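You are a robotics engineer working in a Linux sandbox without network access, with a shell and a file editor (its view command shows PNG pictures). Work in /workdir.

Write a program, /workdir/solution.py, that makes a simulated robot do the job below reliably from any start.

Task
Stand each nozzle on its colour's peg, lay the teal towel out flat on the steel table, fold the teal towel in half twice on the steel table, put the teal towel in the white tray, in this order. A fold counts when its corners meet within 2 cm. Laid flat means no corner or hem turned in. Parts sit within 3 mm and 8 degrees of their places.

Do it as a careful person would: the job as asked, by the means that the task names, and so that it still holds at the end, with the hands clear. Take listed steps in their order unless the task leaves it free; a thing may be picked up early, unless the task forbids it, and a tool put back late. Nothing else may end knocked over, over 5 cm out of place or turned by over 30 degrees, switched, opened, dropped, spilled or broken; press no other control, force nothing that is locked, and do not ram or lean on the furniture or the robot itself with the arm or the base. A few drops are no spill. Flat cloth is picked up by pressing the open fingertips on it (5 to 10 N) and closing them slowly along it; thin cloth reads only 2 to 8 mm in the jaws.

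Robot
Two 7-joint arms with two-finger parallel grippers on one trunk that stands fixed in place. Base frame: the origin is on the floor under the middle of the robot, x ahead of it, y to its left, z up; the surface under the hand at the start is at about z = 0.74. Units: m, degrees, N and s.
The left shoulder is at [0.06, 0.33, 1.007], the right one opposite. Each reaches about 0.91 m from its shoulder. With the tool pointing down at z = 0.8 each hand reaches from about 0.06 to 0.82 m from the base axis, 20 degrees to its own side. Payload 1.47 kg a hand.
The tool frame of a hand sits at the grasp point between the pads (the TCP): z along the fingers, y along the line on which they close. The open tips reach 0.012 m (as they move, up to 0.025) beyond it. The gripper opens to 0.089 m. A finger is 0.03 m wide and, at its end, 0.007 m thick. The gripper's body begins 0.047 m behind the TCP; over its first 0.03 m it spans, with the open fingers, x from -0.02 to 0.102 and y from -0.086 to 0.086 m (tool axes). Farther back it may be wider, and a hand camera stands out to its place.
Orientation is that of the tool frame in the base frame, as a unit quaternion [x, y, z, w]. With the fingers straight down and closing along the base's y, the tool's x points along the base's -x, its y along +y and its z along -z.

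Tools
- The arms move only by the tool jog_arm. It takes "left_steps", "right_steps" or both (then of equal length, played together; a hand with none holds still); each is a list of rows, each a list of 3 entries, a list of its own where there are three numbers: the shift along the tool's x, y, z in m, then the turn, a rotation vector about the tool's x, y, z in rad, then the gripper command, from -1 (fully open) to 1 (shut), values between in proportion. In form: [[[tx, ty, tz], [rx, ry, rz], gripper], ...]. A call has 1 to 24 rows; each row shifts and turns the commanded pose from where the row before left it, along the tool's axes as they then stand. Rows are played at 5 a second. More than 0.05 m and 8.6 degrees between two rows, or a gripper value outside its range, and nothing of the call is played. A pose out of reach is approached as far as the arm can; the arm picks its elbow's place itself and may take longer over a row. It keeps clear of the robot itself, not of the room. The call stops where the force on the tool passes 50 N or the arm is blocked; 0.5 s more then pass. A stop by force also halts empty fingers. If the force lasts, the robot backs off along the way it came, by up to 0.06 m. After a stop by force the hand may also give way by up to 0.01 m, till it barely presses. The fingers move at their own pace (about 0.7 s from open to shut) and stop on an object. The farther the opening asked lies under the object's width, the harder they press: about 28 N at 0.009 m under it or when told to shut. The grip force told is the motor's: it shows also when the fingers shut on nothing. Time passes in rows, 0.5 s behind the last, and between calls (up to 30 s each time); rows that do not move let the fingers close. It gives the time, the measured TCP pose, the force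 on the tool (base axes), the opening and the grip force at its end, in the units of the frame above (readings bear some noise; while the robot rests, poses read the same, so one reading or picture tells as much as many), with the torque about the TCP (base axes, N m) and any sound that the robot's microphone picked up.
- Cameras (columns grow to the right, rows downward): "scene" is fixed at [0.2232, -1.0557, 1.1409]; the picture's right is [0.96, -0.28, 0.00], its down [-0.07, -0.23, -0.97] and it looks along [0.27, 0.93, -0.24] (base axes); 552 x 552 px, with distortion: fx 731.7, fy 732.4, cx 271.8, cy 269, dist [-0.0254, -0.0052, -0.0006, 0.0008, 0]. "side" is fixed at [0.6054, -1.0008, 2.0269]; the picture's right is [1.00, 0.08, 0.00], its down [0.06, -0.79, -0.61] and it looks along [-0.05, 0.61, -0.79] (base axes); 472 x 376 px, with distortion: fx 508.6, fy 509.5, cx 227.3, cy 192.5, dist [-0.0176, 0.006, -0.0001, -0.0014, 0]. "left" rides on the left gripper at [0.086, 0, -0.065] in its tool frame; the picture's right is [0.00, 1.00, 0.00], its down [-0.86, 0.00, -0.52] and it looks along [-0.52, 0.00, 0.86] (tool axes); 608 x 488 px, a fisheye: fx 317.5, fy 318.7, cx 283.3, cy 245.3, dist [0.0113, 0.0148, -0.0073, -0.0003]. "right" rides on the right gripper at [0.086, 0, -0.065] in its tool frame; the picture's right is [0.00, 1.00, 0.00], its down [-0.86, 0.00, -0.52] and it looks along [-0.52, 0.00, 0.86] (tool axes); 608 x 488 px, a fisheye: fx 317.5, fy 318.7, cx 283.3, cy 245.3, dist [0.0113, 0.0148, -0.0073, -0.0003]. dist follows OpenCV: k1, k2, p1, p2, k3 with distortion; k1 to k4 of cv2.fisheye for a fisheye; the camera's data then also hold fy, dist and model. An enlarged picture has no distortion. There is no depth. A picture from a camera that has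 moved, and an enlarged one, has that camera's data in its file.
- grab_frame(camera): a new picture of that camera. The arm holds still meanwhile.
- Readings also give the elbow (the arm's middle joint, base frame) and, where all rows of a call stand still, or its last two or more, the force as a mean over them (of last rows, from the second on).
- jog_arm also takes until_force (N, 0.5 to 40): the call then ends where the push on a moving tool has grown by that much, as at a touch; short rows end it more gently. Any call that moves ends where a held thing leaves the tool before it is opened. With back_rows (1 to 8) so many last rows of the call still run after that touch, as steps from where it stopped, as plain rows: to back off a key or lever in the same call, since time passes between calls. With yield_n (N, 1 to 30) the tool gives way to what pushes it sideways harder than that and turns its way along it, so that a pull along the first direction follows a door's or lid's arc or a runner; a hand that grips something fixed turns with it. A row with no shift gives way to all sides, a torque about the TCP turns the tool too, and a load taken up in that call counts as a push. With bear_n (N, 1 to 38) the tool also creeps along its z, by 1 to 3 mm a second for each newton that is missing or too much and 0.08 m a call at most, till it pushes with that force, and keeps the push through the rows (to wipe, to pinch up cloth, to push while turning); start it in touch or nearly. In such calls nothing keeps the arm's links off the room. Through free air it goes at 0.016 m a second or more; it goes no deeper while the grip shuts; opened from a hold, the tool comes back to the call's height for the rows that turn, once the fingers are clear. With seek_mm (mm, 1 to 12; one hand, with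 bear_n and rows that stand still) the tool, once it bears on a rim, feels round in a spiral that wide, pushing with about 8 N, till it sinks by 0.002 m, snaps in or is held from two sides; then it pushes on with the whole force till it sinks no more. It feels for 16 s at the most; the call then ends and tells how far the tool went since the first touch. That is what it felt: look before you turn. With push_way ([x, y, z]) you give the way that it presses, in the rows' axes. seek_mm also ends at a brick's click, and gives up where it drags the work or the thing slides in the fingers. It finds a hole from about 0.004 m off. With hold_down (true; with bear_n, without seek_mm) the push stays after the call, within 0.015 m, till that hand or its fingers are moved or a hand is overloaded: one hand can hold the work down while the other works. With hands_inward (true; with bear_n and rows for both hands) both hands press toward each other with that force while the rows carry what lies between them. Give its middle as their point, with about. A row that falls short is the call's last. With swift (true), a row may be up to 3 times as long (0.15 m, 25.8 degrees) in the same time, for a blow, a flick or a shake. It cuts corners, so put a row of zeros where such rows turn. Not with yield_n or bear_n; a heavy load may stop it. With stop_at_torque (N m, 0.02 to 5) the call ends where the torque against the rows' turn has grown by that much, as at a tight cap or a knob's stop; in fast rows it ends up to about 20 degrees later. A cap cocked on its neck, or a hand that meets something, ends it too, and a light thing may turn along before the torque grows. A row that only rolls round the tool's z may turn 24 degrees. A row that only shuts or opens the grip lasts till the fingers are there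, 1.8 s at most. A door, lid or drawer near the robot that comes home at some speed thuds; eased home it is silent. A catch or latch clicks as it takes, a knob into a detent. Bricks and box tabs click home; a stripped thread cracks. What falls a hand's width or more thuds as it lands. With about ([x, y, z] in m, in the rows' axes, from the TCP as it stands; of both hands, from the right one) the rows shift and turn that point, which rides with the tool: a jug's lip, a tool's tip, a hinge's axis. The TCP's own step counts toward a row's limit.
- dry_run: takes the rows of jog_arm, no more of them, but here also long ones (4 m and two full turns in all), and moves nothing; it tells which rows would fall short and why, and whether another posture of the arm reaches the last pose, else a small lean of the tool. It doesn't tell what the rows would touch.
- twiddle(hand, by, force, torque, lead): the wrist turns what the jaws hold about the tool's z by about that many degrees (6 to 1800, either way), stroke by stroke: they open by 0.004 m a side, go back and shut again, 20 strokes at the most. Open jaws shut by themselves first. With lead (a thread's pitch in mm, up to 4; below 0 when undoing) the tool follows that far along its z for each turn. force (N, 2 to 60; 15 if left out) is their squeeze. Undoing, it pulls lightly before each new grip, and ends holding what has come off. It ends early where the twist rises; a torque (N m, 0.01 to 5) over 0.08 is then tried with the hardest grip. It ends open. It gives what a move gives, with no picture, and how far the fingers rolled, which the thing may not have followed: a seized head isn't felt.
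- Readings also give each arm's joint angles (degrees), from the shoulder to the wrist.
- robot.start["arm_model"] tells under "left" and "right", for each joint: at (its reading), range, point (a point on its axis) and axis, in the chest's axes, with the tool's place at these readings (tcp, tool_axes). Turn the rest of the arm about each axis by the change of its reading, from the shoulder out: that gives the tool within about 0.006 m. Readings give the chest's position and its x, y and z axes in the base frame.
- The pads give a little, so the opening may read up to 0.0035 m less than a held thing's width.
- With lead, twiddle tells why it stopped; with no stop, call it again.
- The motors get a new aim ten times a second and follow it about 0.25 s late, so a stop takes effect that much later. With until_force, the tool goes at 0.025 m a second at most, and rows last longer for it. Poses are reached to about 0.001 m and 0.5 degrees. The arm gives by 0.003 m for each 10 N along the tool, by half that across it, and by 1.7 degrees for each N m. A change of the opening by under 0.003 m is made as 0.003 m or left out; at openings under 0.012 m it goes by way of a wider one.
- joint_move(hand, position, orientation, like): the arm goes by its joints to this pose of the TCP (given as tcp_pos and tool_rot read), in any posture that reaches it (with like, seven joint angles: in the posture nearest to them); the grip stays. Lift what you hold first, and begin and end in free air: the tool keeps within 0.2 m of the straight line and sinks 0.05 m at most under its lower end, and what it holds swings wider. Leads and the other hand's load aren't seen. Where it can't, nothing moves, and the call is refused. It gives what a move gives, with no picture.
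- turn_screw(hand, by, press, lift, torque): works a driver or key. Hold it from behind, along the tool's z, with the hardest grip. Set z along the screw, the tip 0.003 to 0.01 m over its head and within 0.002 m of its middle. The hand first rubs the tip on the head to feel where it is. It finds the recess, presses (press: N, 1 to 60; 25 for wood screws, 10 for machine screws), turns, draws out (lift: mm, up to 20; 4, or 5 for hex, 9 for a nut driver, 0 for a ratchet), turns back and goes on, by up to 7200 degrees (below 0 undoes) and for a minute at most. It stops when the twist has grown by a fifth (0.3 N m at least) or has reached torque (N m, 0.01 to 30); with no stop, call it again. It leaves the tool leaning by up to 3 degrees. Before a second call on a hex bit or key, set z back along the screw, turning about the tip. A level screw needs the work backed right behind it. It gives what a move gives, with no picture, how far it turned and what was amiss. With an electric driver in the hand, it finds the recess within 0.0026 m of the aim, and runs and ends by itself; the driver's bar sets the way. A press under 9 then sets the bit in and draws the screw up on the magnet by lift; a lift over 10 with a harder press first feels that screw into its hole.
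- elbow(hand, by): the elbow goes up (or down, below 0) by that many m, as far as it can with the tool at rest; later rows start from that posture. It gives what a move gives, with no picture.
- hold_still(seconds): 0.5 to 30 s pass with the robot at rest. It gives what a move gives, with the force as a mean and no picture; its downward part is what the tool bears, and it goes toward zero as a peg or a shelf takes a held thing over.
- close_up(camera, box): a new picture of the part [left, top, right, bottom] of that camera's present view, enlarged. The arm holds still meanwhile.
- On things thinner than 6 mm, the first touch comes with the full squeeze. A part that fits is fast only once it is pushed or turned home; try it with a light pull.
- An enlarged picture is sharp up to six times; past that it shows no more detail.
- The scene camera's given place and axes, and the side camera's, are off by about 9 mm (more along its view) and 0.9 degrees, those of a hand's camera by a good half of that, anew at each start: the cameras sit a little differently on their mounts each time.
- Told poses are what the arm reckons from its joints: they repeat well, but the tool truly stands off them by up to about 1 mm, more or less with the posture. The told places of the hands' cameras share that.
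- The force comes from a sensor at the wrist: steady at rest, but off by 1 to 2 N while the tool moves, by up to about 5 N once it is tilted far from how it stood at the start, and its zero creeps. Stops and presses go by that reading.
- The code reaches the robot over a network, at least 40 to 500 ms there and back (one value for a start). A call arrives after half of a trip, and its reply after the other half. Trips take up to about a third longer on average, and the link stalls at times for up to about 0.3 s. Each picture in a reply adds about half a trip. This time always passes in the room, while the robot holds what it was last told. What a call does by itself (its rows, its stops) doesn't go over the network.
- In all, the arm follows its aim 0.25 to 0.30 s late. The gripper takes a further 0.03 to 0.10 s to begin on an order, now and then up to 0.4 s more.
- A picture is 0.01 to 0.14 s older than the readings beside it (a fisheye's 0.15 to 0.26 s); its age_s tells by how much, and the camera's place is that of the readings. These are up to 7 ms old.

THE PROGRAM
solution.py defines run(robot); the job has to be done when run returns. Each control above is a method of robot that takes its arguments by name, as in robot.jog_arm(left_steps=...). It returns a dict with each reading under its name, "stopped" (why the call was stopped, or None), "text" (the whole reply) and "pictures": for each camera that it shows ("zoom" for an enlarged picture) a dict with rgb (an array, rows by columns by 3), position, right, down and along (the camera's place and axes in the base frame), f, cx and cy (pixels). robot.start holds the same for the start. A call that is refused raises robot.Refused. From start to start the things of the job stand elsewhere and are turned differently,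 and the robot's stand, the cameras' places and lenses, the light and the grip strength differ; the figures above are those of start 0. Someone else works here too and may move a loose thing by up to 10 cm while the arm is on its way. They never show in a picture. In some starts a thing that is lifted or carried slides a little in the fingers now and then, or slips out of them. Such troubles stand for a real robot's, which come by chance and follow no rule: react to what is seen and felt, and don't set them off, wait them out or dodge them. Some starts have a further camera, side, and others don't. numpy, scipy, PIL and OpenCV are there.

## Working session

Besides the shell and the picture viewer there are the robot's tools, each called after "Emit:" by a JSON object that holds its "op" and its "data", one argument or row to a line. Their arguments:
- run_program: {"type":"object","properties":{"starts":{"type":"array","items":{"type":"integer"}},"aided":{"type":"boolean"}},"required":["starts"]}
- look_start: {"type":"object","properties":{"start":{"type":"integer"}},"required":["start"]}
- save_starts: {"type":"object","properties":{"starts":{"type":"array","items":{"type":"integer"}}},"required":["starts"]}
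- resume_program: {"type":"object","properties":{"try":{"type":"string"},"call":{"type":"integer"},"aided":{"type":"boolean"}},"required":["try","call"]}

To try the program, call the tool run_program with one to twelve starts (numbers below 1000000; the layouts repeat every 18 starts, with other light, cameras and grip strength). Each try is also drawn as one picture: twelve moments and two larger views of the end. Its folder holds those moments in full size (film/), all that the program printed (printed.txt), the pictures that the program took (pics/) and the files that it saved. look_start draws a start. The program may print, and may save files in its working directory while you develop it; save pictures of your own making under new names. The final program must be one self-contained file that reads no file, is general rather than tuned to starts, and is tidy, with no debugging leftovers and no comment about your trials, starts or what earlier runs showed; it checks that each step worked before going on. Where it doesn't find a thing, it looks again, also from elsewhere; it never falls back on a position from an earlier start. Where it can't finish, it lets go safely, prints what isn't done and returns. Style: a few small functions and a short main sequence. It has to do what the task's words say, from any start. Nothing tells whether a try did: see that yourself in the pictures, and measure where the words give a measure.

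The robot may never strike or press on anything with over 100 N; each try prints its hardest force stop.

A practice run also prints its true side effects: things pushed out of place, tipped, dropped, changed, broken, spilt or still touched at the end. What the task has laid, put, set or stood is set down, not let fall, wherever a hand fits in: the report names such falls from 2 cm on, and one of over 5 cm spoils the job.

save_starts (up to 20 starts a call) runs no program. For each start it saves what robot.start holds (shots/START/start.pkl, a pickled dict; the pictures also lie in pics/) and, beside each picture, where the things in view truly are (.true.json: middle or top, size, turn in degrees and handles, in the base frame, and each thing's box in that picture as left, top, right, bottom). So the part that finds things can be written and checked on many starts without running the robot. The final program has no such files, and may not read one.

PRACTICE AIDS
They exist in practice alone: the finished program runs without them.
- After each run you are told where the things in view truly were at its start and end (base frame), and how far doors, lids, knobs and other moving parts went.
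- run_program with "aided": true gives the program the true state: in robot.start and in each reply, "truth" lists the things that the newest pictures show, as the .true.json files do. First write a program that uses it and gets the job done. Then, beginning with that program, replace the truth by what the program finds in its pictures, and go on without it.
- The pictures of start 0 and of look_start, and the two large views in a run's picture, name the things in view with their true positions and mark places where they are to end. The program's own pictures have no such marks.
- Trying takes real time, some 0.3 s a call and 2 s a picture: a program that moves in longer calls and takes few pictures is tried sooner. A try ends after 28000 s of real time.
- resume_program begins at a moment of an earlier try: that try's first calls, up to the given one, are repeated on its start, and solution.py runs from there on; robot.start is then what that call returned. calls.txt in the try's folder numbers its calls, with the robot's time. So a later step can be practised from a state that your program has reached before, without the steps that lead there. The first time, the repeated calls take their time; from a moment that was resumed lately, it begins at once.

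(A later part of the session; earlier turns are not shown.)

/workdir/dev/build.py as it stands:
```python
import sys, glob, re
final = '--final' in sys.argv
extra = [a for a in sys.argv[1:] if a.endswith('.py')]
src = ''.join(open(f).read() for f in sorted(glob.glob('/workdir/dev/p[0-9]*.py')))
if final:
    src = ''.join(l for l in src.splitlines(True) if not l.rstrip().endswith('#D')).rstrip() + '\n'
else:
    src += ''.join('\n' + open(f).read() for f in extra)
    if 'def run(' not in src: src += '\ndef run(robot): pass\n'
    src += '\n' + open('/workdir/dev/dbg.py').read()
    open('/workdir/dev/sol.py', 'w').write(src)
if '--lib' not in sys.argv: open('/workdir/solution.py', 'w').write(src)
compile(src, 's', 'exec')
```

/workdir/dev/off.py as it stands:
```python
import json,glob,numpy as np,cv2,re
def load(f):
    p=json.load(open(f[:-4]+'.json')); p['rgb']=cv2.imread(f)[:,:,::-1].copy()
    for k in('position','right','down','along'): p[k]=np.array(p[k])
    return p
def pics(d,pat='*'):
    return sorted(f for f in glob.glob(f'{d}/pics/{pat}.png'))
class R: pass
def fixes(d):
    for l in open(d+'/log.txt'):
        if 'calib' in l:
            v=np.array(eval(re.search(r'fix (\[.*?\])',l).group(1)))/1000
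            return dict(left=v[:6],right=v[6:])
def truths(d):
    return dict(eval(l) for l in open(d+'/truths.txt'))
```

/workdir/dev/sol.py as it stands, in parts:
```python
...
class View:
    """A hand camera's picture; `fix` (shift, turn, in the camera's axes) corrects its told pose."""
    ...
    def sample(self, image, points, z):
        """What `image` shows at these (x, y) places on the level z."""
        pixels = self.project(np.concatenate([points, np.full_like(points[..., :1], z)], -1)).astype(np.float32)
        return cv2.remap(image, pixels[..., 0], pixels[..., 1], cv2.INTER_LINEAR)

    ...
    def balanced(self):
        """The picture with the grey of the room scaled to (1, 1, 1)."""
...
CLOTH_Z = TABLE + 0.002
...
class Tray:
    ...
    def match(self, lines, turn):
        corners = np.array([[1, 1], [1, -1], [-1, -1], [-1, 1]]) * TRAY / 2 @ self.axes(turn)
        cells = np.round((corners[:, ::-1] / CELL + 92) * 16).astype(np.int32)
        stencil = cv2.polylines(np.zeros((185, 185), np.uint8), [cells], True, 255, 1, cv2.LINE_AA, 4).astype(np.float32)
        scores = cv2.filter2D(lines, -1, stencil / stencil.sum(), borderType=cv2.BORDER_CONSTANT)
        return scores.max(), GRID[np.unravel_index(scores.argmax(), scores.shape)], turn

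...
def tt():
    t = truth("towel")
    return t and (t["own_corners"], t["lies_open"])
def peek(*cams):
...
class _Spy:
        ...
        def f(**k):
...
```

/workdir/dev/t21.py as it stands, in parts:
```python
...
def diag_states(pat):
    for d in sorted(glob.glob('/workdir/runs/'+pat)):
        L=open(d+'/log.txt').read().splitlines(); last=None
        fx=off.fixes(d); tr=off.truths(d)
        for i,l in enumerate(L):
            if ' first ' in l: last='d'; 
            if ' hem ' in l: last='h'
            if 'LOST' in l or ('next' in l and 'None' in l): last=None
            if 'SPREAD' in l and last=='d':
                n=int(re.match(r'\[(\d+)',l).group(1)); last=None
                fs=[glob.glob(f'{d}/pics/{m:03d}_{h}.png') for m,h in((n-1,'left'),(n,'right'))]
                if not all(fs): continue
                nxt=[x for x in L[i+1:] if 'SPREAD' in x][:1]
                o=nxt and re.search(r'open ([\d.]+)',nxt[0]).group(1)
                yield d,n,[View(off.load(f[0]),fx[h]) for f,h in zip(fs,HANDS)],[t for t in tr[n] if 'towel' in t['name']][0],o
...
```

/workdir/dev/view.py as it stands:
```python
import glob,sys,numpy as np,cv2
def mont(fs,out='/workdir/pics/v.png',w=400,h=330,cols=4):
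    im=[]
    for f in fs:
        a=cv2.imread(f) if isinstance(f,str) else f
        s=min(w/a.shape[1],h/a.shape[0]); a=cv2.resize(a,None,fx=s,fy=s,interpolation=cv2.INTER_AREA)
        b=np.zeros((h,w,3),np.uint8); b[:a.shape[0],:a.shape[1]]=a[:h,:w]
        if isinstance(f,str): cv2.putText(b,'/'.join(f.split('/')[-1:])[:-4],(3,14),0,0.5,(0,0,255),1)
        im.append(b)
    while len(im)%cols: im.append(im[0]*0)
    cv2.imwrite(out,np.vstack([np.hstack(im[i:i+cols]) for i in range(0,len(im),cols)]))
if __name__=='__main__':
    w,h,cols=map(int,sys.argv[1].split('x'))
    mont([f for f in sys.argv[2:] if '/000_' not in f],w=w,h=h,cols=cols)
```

View /workdir/pics/v.png

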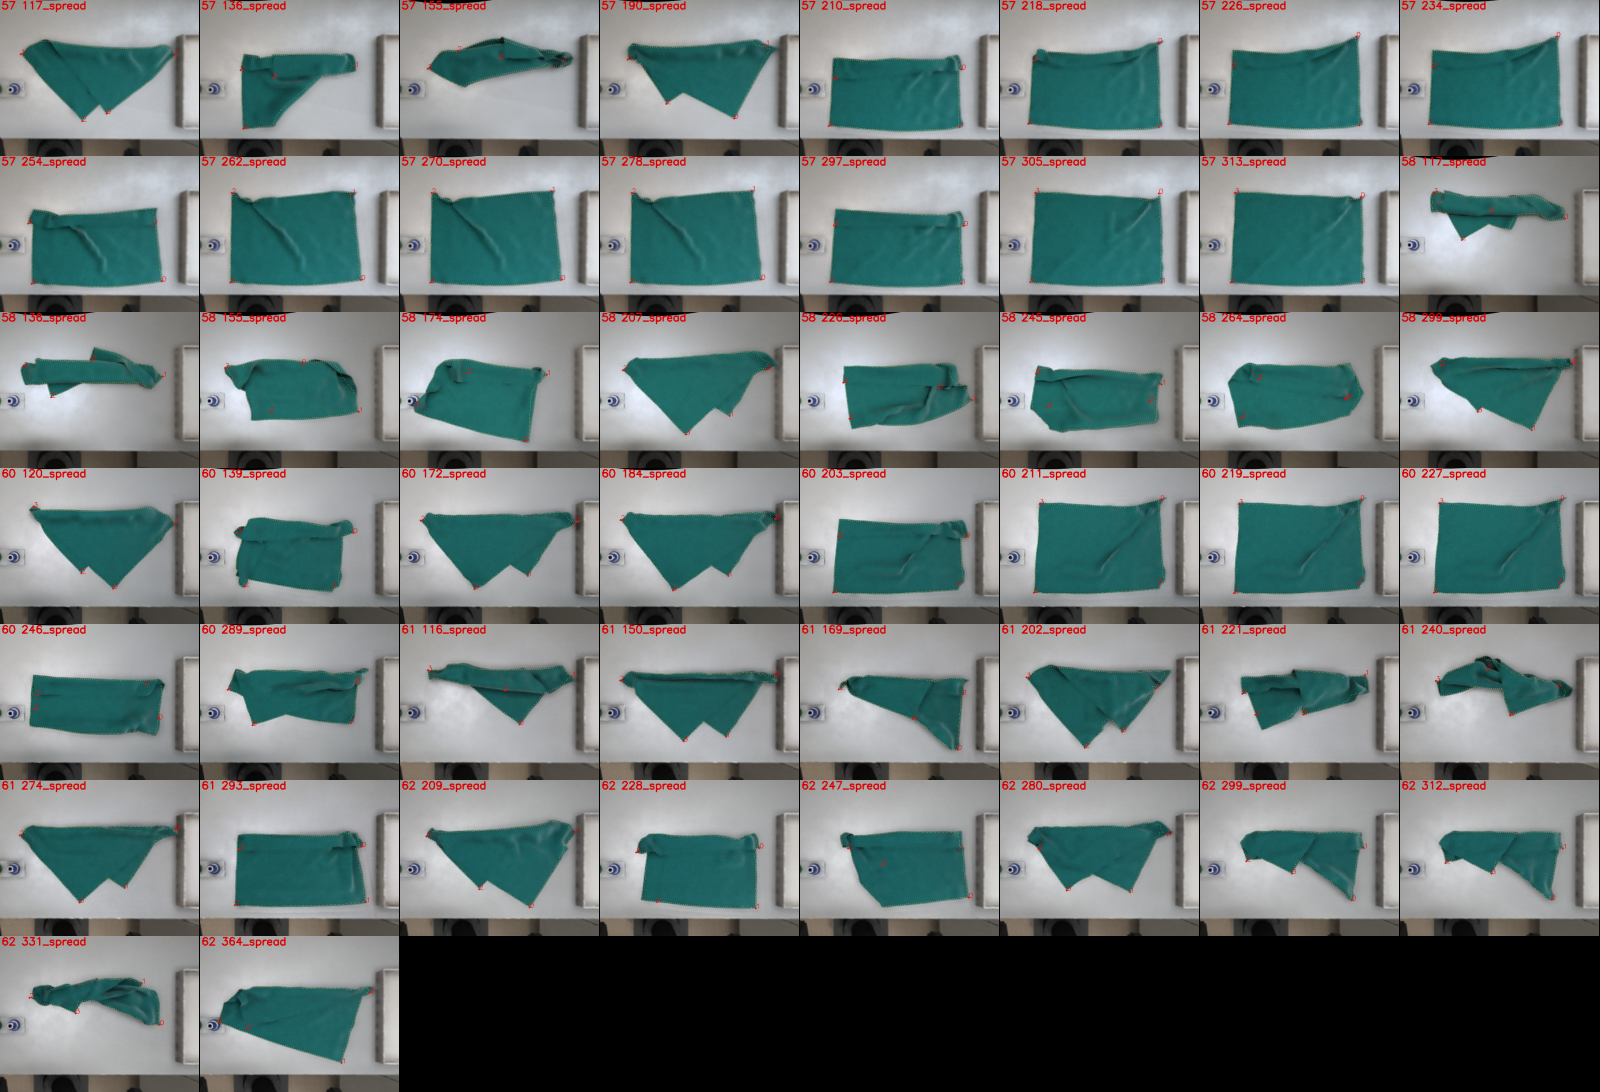

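```bash
cd /workdir/dev && ls ../runs/026_start57/pics | grep png | sed -n '18,40p' | tr '\n' ' '; grep grab_frame ../runs/026_start57/trace.txt | sed -n '16,34p' | cut -d' ' -f1,5 | tr '\n' ' '
```

```text
071_left.png 084_left.png 087_right.png 099_right.png 102_left.png 103_right.png 107_right.png 116_scene.png 118_scene.png 121_left.png 124_left.png 141_left.png 142_right.png 144_left.png 145_right.png 163_left.png 164_right.png 166_left.png 167_right.png 185_left.png 186_right.png 189_left.png 198_scene.png 71 {camera:right} 81 {camera:right} 83 {camera:left} 84 {camera:right} 87 {camera:right} 95 {camera:scene} 97 {camera:scene} 100 {camera:left} 102 {camera:left} 116 {camera:left} 117 {camera:right} 119 {camera:left} 120 {camera:right} 135 {camera:left} 136 {camera:right} 138 {camera:left} 139 {camera:right} 154 {camera:left} 155 {camera:right} 
```

```bash
cd /workdir/dev && cat >> off.py <<'EOF'
def by_call(d):
    ns=[int(l.split()[0]) for l in open(d+'/trace.txt') if l.split()[1] in('grab_frame','close_up')]
    fs=[f for f in sorted(glob.glob(d+'/pics/*.png'),key=lambda f:int(f.split('/')[-1].split('_')[0])) if '/000_' not in f]
    return dict(zip(ns,fs))
EOF
python - <<'EOF'
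s=open('/workdir/dev/t21.py').read()
s=s.replace("fs=[glob.glob(f'{d}/pics/{m:03d}_{h}.png') for m,h in((n-1,'left'),(n,'right'))]","bc=off.by_call(d); fs=[[bc[m]] if m in bc else [] for m in (n-1,n)]")
open('/workdir/dev/t21.py','w').write(s)
EOF
python t21.py '026*' 0 16
```

```text
27
```

View /workdir/pics/v.png

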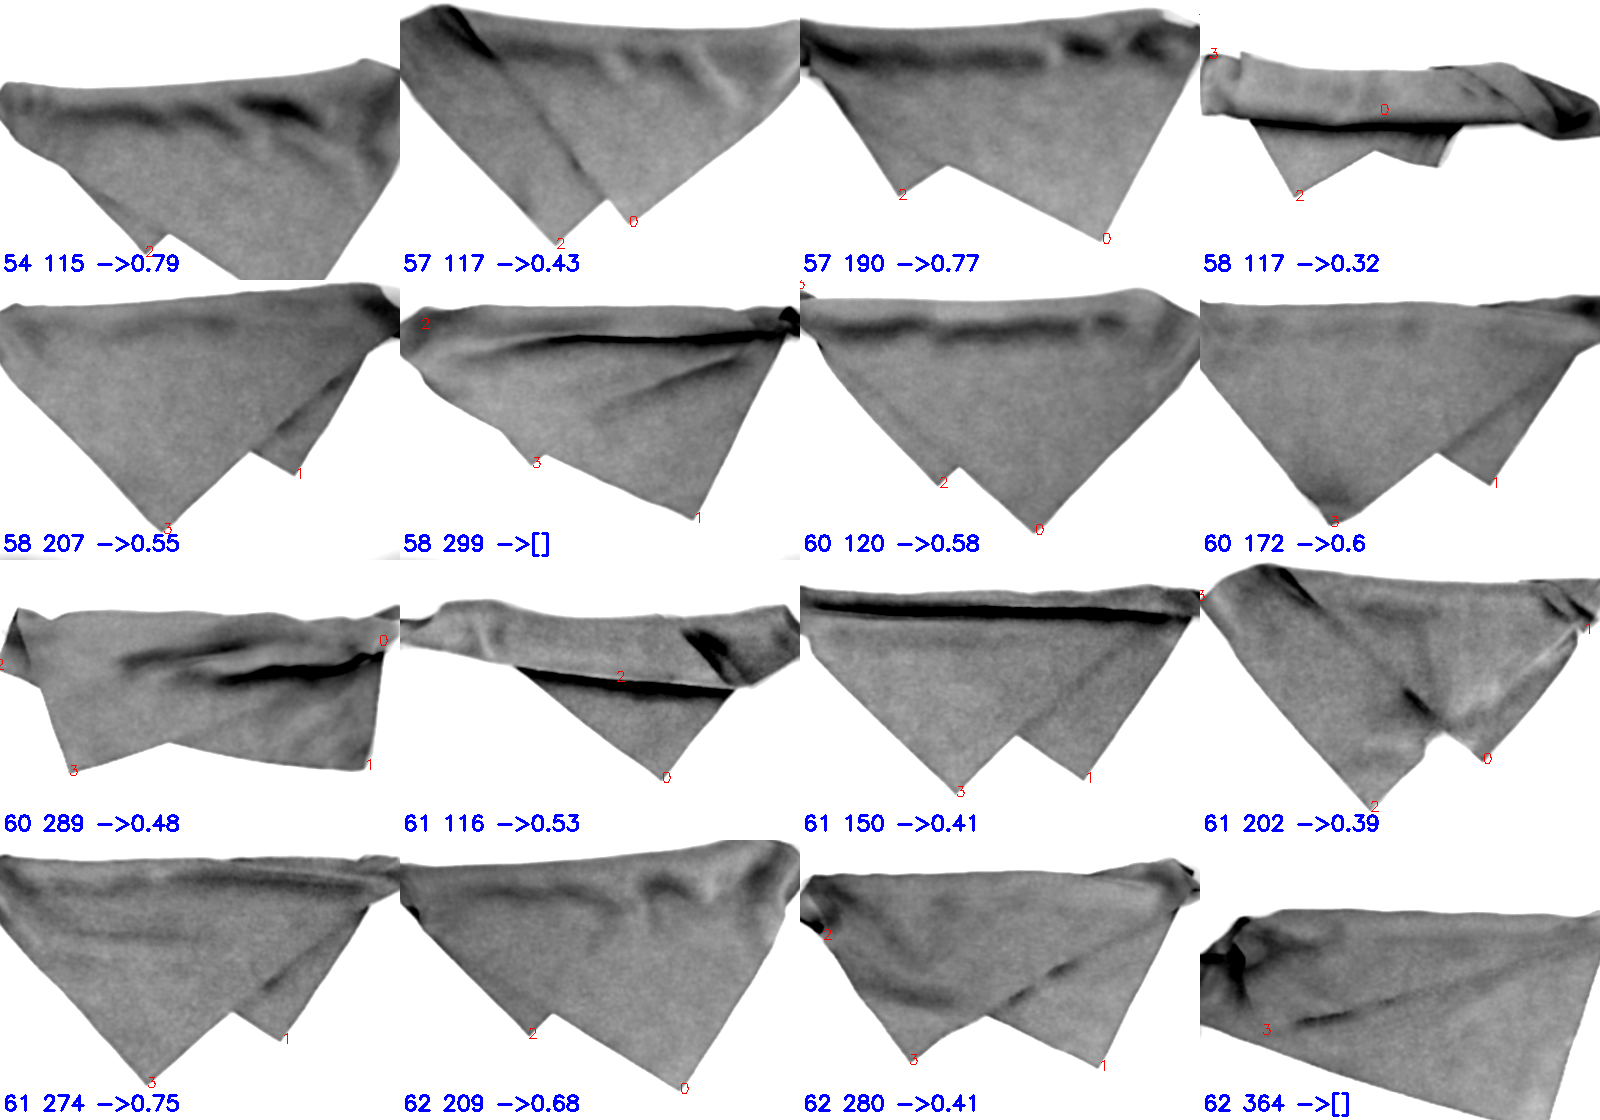

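```bash
cd /workdir/runs && python - <<'EOF'
import glob,re
for d in sorted(glob.glob('02[4-6]_start*')):
    L=open(d+'/log.txt').read().splitlines(); on=False
    for i,l in enumerate(L):
        if 'FOLD1' in l: on=True; o=re.search(r'open ([\d.]+)',l); on=bool(o) and 0.45<float(o.group(1))<0.55; sz=re.search(r'size (\S+)',l).group(1)
        if 'SPREAD' in l or ('FOLD2' in l and float(re.search(r'open ([\d.]+)',l).group(1))<0.4): on=False
        if on and ' press ' in l:
            print(d[1:3],d[-2:],sz,l.split('press')[1][:70],L[i+1].split('closed')[-1])
EOF
grep -h "FOLD[12]\|END" 026_start{54,57,63,64,65,67}/log.txt | sed 's/ flaws.*//; s/sides //' | cut -c1-150
```

```text
25 55 [0.396,0.138]  [[[0.617,-0.079,0.762,-180.0,0.0,0.0,0.04],5.6]]  [[0.0023,[-0.6,-0.7,6.4]]]
25 56 [0.394,0.136]  [[[0.605,0.02,0.762,-180.0,0.0,0.0,0.04],6.1]]  [[0.0044,[-0.1,-0.2,6.9]]]
25 59 [0.395,0.138]  [[[0.609,-0.085,0.762,-182.779,0.0,0.0,0.04],7.1]]  [[0.004,[-0.2,0.6,7.6]]]
26 54 [0.394,0.14]  [[[0.605,-0.079,0.762,-180.0,0.0,0.0,0.04],2.]]  [[0.0067,[-1.6,0.1,5.9]]]
26 57 [0.396,0.138]  [[[0.606,-0.08,0.762,-180.0,0.0,0.0,0.04],5.1]]  [[0.0023,[-0.5,0.1,6.9]]]
26 57 [0.396,0.138]  [[[0.598,-0.077,0.762,-180.0,0.0,0.0,0.04],3.9]]  [[0.002,[-0.2,0.4,5.6]]]
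26 57 [0.396,0.138]  [[[0.628,-0.077,0.762,-180.0,0.0,0.0,0.04],4.9]]  [[0.0023,[-0.5,1.1,6.6]]]
26 57 [0.396,0.138]  [[[0.587,-0.077,0.762,-180.0,0.0,0.0,0.04],5.5]]  [[0.002,[-0.1,0.3,6.1]]]
26 63 [0.396,0.138]  [[[0.619,-0.081,0.762,-180.0,0.0,0.0,0.04],6.3]]  [[0.0076,[0.8,0.3,7.1]]]
26 64 [0.394,0.136]  [[[0.607,-0.079,0.762,-180.0,0.0,0.0,0.04],5.9]]  [[0.004,[-0.7,1.0,7.6]]]
26 65 [0.394,0.136]  [[[0.616,-0.03,0.762,-180.0,0.0,0.0,0.04],5.4]]  [[0.0044,[-0.1,0.6,5.5]]]
26 67 [0.395,0.139]  [[[0.605,-0.03,0.762,-180.363,0.0,0.0,0.04],4.8]]  [[0.0045,[0.1,0.6,5.1]]]
[183 352s] FOLD1 8 6 | 395 394 | 391 398 z[2, 1, 1, 3] open 0.5  | size [0.394,0.14] fill 0.968 blunt [137,137,3,2]
[198 390s] FOLD2 25 8 | 5 24 | 30 7 z[1, 1, 3, 4] open 0.28  | size [0.196,0.151] fill 0.944 blunt [170,165,105,98]
[230 447s] END 18 4 | 5 20 | 23 3 z[5, 7, 8, 10] open 0.27  | size [0.204,0.154] fill 0.948 blunt [160,153,100,97]
[347 578s] FOLD1 8 6 | 395 394 | 394 395 z[6, 3, 1, 1] open 0.51  | size [0.396,0.138] fill 0.98 blunt [138,137,1,1]
[359 600s] FOLD2 12 11 | 394 379 | 387 386 z[6, 4, 1, 1] open 0.5  | size [0.388,0.138] fill 0.979 blunt [141,135,6,4]
[371 621s] FOLD2 15 12 | 395 376 | 385 386 z[5, 4, 1, 2] open 0.49  | size [0.39,0.138] fill 0.964 blunt [143,137,8,7]
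[383 641s] FOLD2 17 16 | 394 371 | 383 382 z[6, 5, 1, 2] open 0.51  | size [0.388,0.138] fill 0.976 blunt [140,135,7,7]
[397 668s] FOLD2 79 31 | 55 12 | 41 77 z[1, 1, 1, 1] open 0.3  | size [0.22,0.188] fill 0.728 blunt [137,167,95,130]
[183 294s] FOLD1 6 6 | 393 395 | 394 394 z[2, 1, 1, 3] open 0.53  | size [0.396,0.138] fill 0.975 blunt [136,137,4,2]
[197 328s] FOLD2 10 5 | 5 10 | 15 3 z[1, 1, 2, 4] open 0.27  | size [0.194,0.145] fill 0.97 blunt [170,168,101,99]
[238 385s] END 8 22 | 8 13 | 15 17 z[5, 6, 7, 11] open 0.26  | size [0.208,0.142] fill 0.962 blunt [168,161,101,92]
[291 487s] FOLD1 6 7 | 396 397 | 398 395 z[3, 1, 1, 5] open 0.53  | size [0.394,0.136] fill 0.986 blunt [139,139,2,2]
[305 518s] FOLD2 21 9 | 33 14 | 21 25 z[1, 1, 1, 5] open 0.26  | size [0.199,0.14] fill 0.929 blunt [166,171,98,96]
[337 564s] END 17 10 | 28 7 | 14 20 z[6, 7, 7, 11] open 0.27  | size [0.21,0.149] fill 0.925 blunt [158,156,92,97]
[339 553s] FOLD1 6 16 | 397 388 | 394 391 z[1, 1, 1, 16] open 0.51  | size [0.394,0.136] fill 0.995 blunt [137,137,0,9]
[353 585s] FOLD2 19 20 | 14 16 | 17 20 z[2, 2, 2, 17] open 0.26  | size [0.195,0.137] fill 0.959 blunt [172,173,102,107]
[385 633s] END 15 21 | 7 21 | 11 24 z[7, 6, 10, 24] open 0.26  | size [0.204,0.142] fill 0.967 blunt [167,166,96,99]
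[183 308s] FOLD1 5 15 | 396 380 | 394 382 z[1, 1, 1, 3] open 0.51  | size [0.395,0.139] fill 0.981 blunt [140,137,1,0]
[197 334s] FOLD2 30 11 | 5 31 | 33 7 z[1, 1, 2, 5] open 0.28  | size [0.198,0.158] fill 0.909 blunt [166,163,105,97]
[229 384s] END 23 16 | 2 24 | 22 16 z[6, 5, 7, 10] open 0.27  | size [0.206,0.155] fill 0.941 blunt [157,159,93,99]
```

```bash
cd /workdir/dev && cat > t22.py <<'EOF'
from sol import *
import off,re,glob,sys
from view import mont
ims=[]
for pat in sys.argv[2:]:
  for d in sorted(glob.glob('/workdir/runs/'+pat)):
    bc=off.by_call(d); tr=off.truths(d)
    try: fx=off.fixes(d) or dict(left=np.zeros(6),right=np.zeros(6))
    except Exception: fx=dict(left=np.zeros(6),right=np.zeros(6))
    for l in open(d+'/log.txt'):
        if not re.search(sys.argv[1],l): continue
        n=int(re.match(r'\[(\d+)',l).group(1))
        t=[t for t in tr[n] if 'towel' in t['name']][0]
        if t['lies_open']>0.35: continue
        v=View(off.load(bc[n]),fx['right']); c=np.array(t['centre'])
        g=np.stack(np.meshgrid(c[0]+np.arange(0.105,-0.105,-0.0007),c[1]+np.arange(0.14,-0.14,-0.0007),indexing='ij'),-1)
        im=np.log(v.sample(v.balanced[...,1],g,CLOTH_Z+0.004)+0.01); med=np.median(im[100:200,150:250])
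        im=cv2.cvtColor(np.clip((im-med)*250+128,0,255).astype(np.uint8),cv2.COLOR_GRAY2BGR)
        for i,k in enumerate(t['own_corners']):
            p=(int((c[1]+0.14-k[1])/0.0007),int((c[0]+0.105-k[0])/0.0007)); cv2.circle(im,p,2,(0,0,255),-1); cv2.putText(im,str(i),p,0,0.5,(0,0,255),1)
        cv2.putText(im,f"{d[-11:]} {n} {l.split()[2]}",(3,290),0,0.6,(255,0,0),2); ims.append(im)
mont(ims,w=320,h=240,cols=5)
EOF
python t22.py 'FOLD2|END' '025_start5[69]' '026*'
```

```text
(no output)
```

View /workdir/pics/v.png

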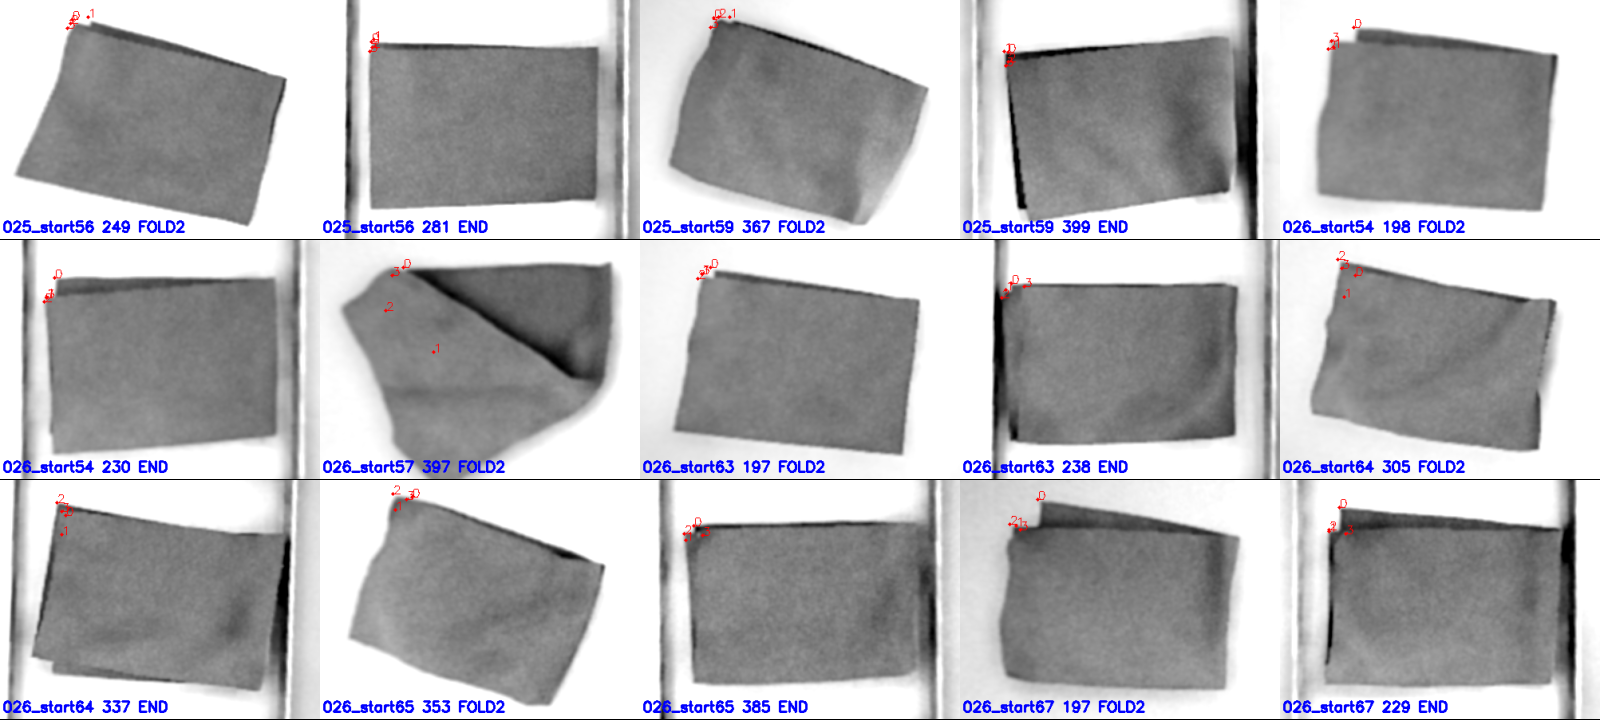

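```bash
cd /workdir/dev; wc -l p*.py dbg.py build.py; cat p0_head.py p1_view.py p2_rig.py
```

```text
   57 p0_head.py
   73 p1_view.py
  206 p2_rig.py
  106 p3_survey.py
  231 p4_nozzles.py
  133 p5_see.py
  171 p6_cloth.py
  210 p7_spread.py
  105 p8_fold.py
   37 p9_main.py
  101 dbg.py
   13 build.py
 1443 total
"""Nozzles onto their pegs, then the towel: spread, folded twice and put in the tray.

Lengths are in m and angles in degrees, in the robot's base frame.
"""
import itertools
import time
from collections import namedtuple

import cv2
import numpy as np
from scipy import ndimage
from scipy.optimize import least_squares
from scipy.spatial.transform import Rotation

HANDS = ("left", "right")
SIDE = {"left": 1, "right": -1}
SHOULDER = {hand: np.array([0.06, 0.33 * SIDE[hand], 1.007]) for hand in HANDS}
TABLE = 0.74                    # height of the table top
OPEN = 0.089                    # widest opening of a gripper
TIPS = 0.025                    # nearly shut fingertips reach this far beyond the TCP
WALL_GAP = 0.015                # at least this much lies between the table's left edge and the wall
OTHER = {"left": "right", "right": "left"}
HOME = {hand: np.array([0.46, 0.26 * SIDE[hand], 1.02, 180 * SIDE[hand], 0, 0, OPEN]) for hand in HANDS}

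HUES = {"red": (2, 14), "yellow": (42, 12), "green": (127, 25), "blue": (225, 18), "teal": (179, 24)}
COLOURS = ("red", "yellow", "green", "blue")
DISC_Z, DISC_RADIUS, PEG_HEIGHT = TABLE + 0.010, 0.017, 0.030
BODY_RADIUS, BODY_LENGTH, BODY_MIDDLE = 0.011, 0.025, 0.0215    # a nozzle's coloured part
LENGTH, WIDTH = 0.385, 0.27     # the towel
TRAY = np.array([0.266, 0.236])  # the middle line of the tray's rim
RIM_Z = TABLE + 0.024


class Unfinished(Exception):
    """A step cannot be completed."""


def unit(vector):
    return np.asarray(vector, float) / (np.linalg.norm(vector, axis=-1, keepdims=True) + 1e-12)


def heading(degrees):
    return np.stack([np.cos(np.radians(degrees)), np.sin(np.radians(degrees))], -1)


def bearing(vector):
    return np.degrees(np.arctan2(vector[..., 1], vector[..., 0]))


def wrapped(degrees, period=360):
    return (degrees + period / 2) % period - period / 2


def distance(a, b):
    return np.linalg.norm(np.asarray(a) - b, axis=-1)


# ---------------------------------------------------------------- pictures

class View:
    """A hand camera's picture; `fix` (shift, turn, in the camera's axes) corrects its told pose."""

    def __init__(self, picture, fix):
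        self.picture = picture
        told = np.array([picture["right"], picture["down"], picture["along"]])
        self.axes = Rotation.from_rotvec(fix[3:]).as_matrix() @ told
        self.origin = picture["position"] + fix[:3] @ told
        self.focal = np.array([picture["f"], picture.get("fy", picture["f"])])
        self.centre = np.array([picture["cx"], picture["cy"]])
        self.fisheye = picture["dist"] if picture.get("model") == "fisheye" else None
        self._balanced = None

    def bend(self, angle):
        if self.fisheye is None:
            return np.tan(angle)
        return angle * np.polyval([*self.fisheye[::-1], 1], angle ** 2)

    def project(self, points):
        local = (np.asarray(points) - self.origin) @ self.axes.T
        angle = np.arctan2(np.linalg.norm(local[..., :2], axis=-1, keepdims=True), local[..., 2:])
        return unit(local[..., :2]) * self.bend(np.minimum(angle, 1.45)) * self.focal + self.centre

    def rays(self, pixels):
        flat = (np.asarray(pixels, float) - self.centre) / self.focal
        angles = np.linspace(0, 1.45, 1500)
        angle = np.interp(np.linalg.norm(flat, axis=-1, keepdims=True), self.bend(angles), angles)
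        return np.concatenate([unit(flat) * np.sin(angle), np.cos(angle)], -1) @ self.axes

    def on_plane(self, pixels, z):
        rays = self.rays(pixels)
        return (self.origin + rays * (z - self.origin[2]) / np.minimum(rays[..., 2:], -0.01))[..., :2]

    def sample(self, image, points, z):
        """What `image` shows at these (x, y) places on the level z."""
        pixels = self.project(np.concatenate([points, np.full_like(points[..., :1], z)], -1)).astype(np.float32)
        return cv2.remap(image, pixels[..., 0], pixels[..., 1], cv2.INTER_LINEAR)

    @property
    def balanced(self):
        """The picture with the grey of the room scaled to (1, 1, 1)."""
        if self._balanced is None:
            image = cv2.GaussianBlur(self.picture["rgb"].astype(np.float32), (0, 0), 0.7)
            pixels = image.reshape(-1, 3)[::7]
            value = pixels.max(1)
            grey = (value > np.percentile(value, 60)) & (pixels.min(1) > 0.7 * value)
            self._balanced = image / (np.median(pixels[grey], 0) if grey.any() else value.mean()).astype(np.float32)
        return self._balanced

    def mask(self, colour):
        hue, saturation, value = cv2.split(cv2.cvtColor(self.balanced, cv2.COLOR_RGB2HSV))
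        middle, spread = HUES[colour]
        near = np.abs((hue - middle + 180) % 360 - 180) < spread
        vivid = saturation > (0.42 if colour in ("red", "yellow") else 0.28)
        return (near & vivid & (saturation * value > 0.07)).astype(np.uint8)

    def blobs(self, colour, z, least, without=()):
        """Patches of a colour as (place on the level z, outline in pixels), leaving out some convex solids."""
        found, mask = [], self.mask(colour)
        for solid in without:
            cv2.fillConvexPoly(mask, cv2.convexHull(self.project(solid).round().astype(np.int32)), 0)
        for outline in cv2.findContours(mask, cv2.RETR_EXTERNAL, cv2.CHAIN_APPROX_NONE)[0]:
            if cv2.contourArea(outline) < 12:
                continue
            pixels = outline[:, 0].astype(float)
            moments = cv2.moments(cv2.convexHull((self.on_plane(pixels, z) * 1000).astype(np.float32)))
            if least < moments["m00"] * 1e-6 < 3e-3:
                found.append((np.array([moments["m10"], moments["m01"]]) / moments["m00"] / 1000, pixels))
        return found


# ---------------------------------------------------------------- arms

# Points on a hand's outline, in its tool frame: fingertips, knuckles, camera, the box opposite it, wrist.
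HAND_OUTLINE = np.array([[x, y, z] for x, half, z in (
    (-0.015, 0.035, TIPS), (0.015, 0.035, TIPS), (-0.02, 0.07, -0.047), (0.02, 0.07, -0.047), (0.117, 0.02, -0.06),
    (-0.062, 0.03, -0.085), (-0.05, 0.05, -0.17), (0.05, 0.05, -0.17), (-0.08, 0.08, -0.25), (0.08, 0.08, -0.25))
    for y in (-half, half)])


def attitude(yaw, lean):
    """Fingers down, turned by `yaw` (0: camera toward the robot), the tips swung by `lean` (x, y)."""
    return (Rotation.from_rotvec([lean[1], -lean[0], 0], degrees=True)
            * Rotation.from_euler("z", yaw, degrees=True) * Rotation.from_quat([0, 1, 0, 0]))


def reaches(hand, point, lean):
    """Whether the arm reaches a point, with its fingers leaning so, and has some bend to spare."""
    cos, sin = heading(np.hypot(*lean))
    along, offset = np.r_[sin * unit(lean), -cos], point - SHOULDER[hand]
    return np.hypot(offset @ along - 0.25, np.linalg.norm(np.cross(offset, along)) - 0.076) < 0.625


def reaching_lean(hand, point):
    """The least outward lean of the fingers with which the arm reaches a point."""
    leans = np.arange(46)[:, None] * unit(point[:2] - SHOULDER[hand][:2])
    return next((lean for lean in leans if reaches(hand, point, lean)), leans[-1])


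class Arm:
    """An arm's kinematics, to foresee what it reaches and where its elbow goes."""

    def __init__(self, model, chest):
        self.at, self.range = np.array(model["at"]), np.array(model["range"])
        self.axes, self.points = np.array(model["axis"]), np.array(model["point"]) + chest
        self.tcp, self.tool = np.array(model["tcp"]) + chest, np.array(model["tool_axes"]).T

    def chain(self, joints):
        """The joints' points and axes, the TCP and the tool's axes at these joint angles."""
        turns = Rotation.from_rotvec(self.axes * (joints - self.at)[:, None], degrees=True).as_matrix()
        turn, shift, points, axes = np.eye(3), np.zeros(3), [], []
        for point, axis, own in zip(self.points, self.axes, turns):
            points.append(turn @ point + shift)
            axes.append(turn @ axis)
            shift, turn = shift + turn @ (point - own @ point), turn @ own
        return np.array(points), np.array(axes), turn @ self.tcp + shift, turn @ self.tool

    def settle(self, joints, pose, swivel=0.0):
        """The least change of the joints that reaches a pose, after `swivel` degrees of self-motion."""
        goal = attitude(pose[3], pose[4:6]).as_matrix()
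        for step in range(3):
            points, axes, tcp, tool = self.chain(joints)
            jacobian = np.c_[np.cross(axes, tcp - points), axes].T
            error = np.r_[pose[:3] - tcp, Rotation.from_matrix(goal @ tool.T).as_rotvec()]
            joints = joints + np.degrees(np.linalg.lstsq(jacobian, error, rcond=1e-3)[0])
            if swivel and not step:
                free = np.linalg.svd(jacobian)[2][-1]
                joints = joints + swivel * free * np.sign(free[0] - free[2])
        return joints

    def sweep(self, joints, track):
        """How far to the left the elbow's housing gets along a track; inf if a joint nears its limit."""
        widest = -np.inf
        for pose in track:
            joints = self.settle(joints, pose)
            points, axes = self.chain(joints)[:2]
            widest = max(widest, points[3, 1] + 0.13 * max(axes[3, 1], 0.45))
            if np.any(np.abs(joints - self.range.mean(1)) > np.ptp(self.range, axis=1) / 2 - 2):
                return np.inf
        return widest


class Rig:
    """Both arms, driven by absolute poses [x, y, z, yaw, lean x, lean y, opening]."""

    def __init__(self, robot):
        self.robot = robot
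        self.reading = dict(robot.start)
        self.fix = {hand: np.zeros(6) for hand in HANDS}
        self.left_arm = Arm(robot.start["arm_model"]["left"], robot.start["chest position"])
        self.wall = 0.49                    # until it is seen: as near as leaves room for the arm
        self.aim = {}
        for hand in HANDS:
            yaw = SIDE[hand] * (self.reading[hand + "_joint angles"][6] + 170)
            gap = 0 if self.reading[hand + "_grasp_force"] > 5 else self.width(hand)
            self.aim[hand] = np.array([0, 0, 0, yaw, 0, 0, gap])
            self.sync(hand)

    def call(self, control, **arguments):
        reply = getattr(self.robot, control)(**arguments)
        self.reading.update(reply)
        return reply

    def place(self, hand):
        return np.array(self.reading[hand + "_tcp_pos"])

    def force(self, hand):
        return np.array(self.reading[hand + "_wrist_force"])

    def width(self, hand):
        return self.reading[hand + "_grip_width"]

    def look(self, hand):
        time.sleep(0.35)                    # a picture is older than its readings: let the arm come to rest
        return View(self.call("grab_frame", camera=hand)["pictures"][hand], self.fix[hand])

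    def sync(self, hand):
        """Take the measured pose as the commanded one."""
        measured = Rotation.from_quat(self.reading[hand + "_tool_rot"])
        along = measured.apply([0, 0, 1])
        lean = unit(along[:2]) * np.degrees(np.arctan2(np.hypot(*along[:2]), -along[2]))
        last = self.aim[hand][3]
        yaw = last - (attitude(last, lean).inv() * measured).as_rotvec(degrees=True)[2]
        self.aim[hand] = np.r_[self.place(hand), yaw, lean, self.aim[hand][6]]

    def pose(self, hand, at=(), z=None, yaw=None, lean=None, gap=None):
        """The present pose with the given parts changed."""
        pose = self.aim[hand].copy()
        pose[:len(at)] = at
        for part, value in ((2, z), (3, yaw), (slice(4, 6), lean), (6, gap)):
            if value is not None:
                pose[part] = value
        return pose

    def reaching(self, hand, point, yaw=None, gap=None):
        return self.pose(hand, point, yaw=yaw, lean=reaching_lean(hand, point), gap=gap)

    def rows(self, hand, track):
        rows = []
        for a, b in zip([self.aim[hand], *track], track):
            back = attitude(a[3], a[4:6]).inv()
            rows.append([back.apply(b[:3] - a[:3]).round(6).tolist(),
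                         (back * attitude(b[3], b[4:6])).as_rotvec().round(6).tolist(),
                         float(np.clip(1 - 2 * b[6] / OPEN, -1, 1))])
        return rows

    def repose(self, hand, pose, joints):
        """Go to a pose in the posture nearest to these joint angles, if the arm can."""
        try:
            self.call("joint_move", hand=hand, position=pose[:3].tolist(), like=list(map(float, joints)),
                      orientation=attitude(pose[3], pose[4:6]).as_quat().tolist())
        except self.robot.Refused:
            return
        self.sync(hand)

    def tuck_elbow(self, track):
        """Swivel the left elbow beforehand if the track would swing it against the wall."""
        here, now = self.aim["left"], np.array(self.reading["left_joint angles"])
        widest = self.left_arm.sweep(now, track)
        if widest < self.wall - 0.012 or distance(here[:3], np.array(track)[:, :3]).max() < 0.02:
            return
        options = [(widest, now)]
        for swivel in (-10, 10):
            joints = now
            for count in range(1, 8):
                joints = self.left_arm.settle(joints, here, swivel)
                widest = self.left_arm.sweep(joints, [here, *track])
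                options.append((max(widest, self.wall - 0.05) + 0.0015 * count, joints))
                if widest < self.wall - 0.05:
                    break
        best = min(options, key=lambda option: option[0])[1]
        note("  tuck", options[0][0], min(o[0] for o in options), now, best.round())  #D
        if best is not now:
            self.repose("left", here, best)

    def off_wall(self, pose):
        """The left hand's pose, shifted as far as it takes to keep the hand off the wall."""
        excess = pose[1] + attitude(pose[3], pose[4:6]).apply(HAND_OUTLINE)[:, 1].max() - (self.wall - 0.002)
        if excess > 0: note("  wall", excess, pose)  #D
        return np.r_[pose[0], pose[1] - max(excess, 0), pose[2:]]

    def play(self, tracks, **options):
        """Play one pose a row; tells whether the hands went all the way."""
        arrived = True
        for first in range(0, len(next(iter(tracks.values()))), 24):
            part = {hand: track[first:first + 24] for hand, track in tracks.items()}
            if "left" in part:
                part["left"] = [self.off_wall(pose) for pose in part["left"]]
                self.tuck_elbow(part["left"])
            reply = self.call("jog_arm", **{hand + "_steps": self.rows(hand, part[hand]) for hand in part}, **options)
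            for hand in part:
                self.aim[hand] = part[hand][-1].copy()
                astray = distance(self.aim[hand][:3], self.place(hand)) > (0.003 if "out of reach" in reply["text"] else 0.015)
                if astray and not reply["stopped"]: note("  MISS", hand, self.aim[hand], self.place(hand))  #D
                if reply["stopped"] or "bear_n" in options or astray:
                    self.sync(hand)
                    arrived = False
            if reply["stopped"]:
                break
        return arrived

    def move(self, ways, step=0.045, **options):
        """Go straight from pose to pose; `ways` holds equally many poses for each hand that moves."""
        turn = 22 if options.get("swift") else 8
        tracks = {hand: [self.aim[hand]] for hand in ways}
        for poses in zip(*ways.values()):
            changes = [pose - tracks[hand][-1] for hand, pose in zip(ways, poses)]
            count = max(max(np.linalg.norm(c[:3]) / step, (abs(c[3]) + np.hypot(*c[4:6])) / turn) for c in changes)
            count = max(1, int(np.ceil(count - 1e-6)))
            for hand, pose in zip(ways, poses):
                tracks[hand] += list(np.linspace(tracks[hand][-1], pose, count + 1)[1:])
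        return self.play({hand: track[1:] for hand, track in tracks.items()}, **options)

    def go(self, hand, at=(), z=None, yaw=None, lean=None, gap=None, **options):
        return self.move({hand: [self.pose(hand, at, z, yaw, lean, gap)]}, **options)
```

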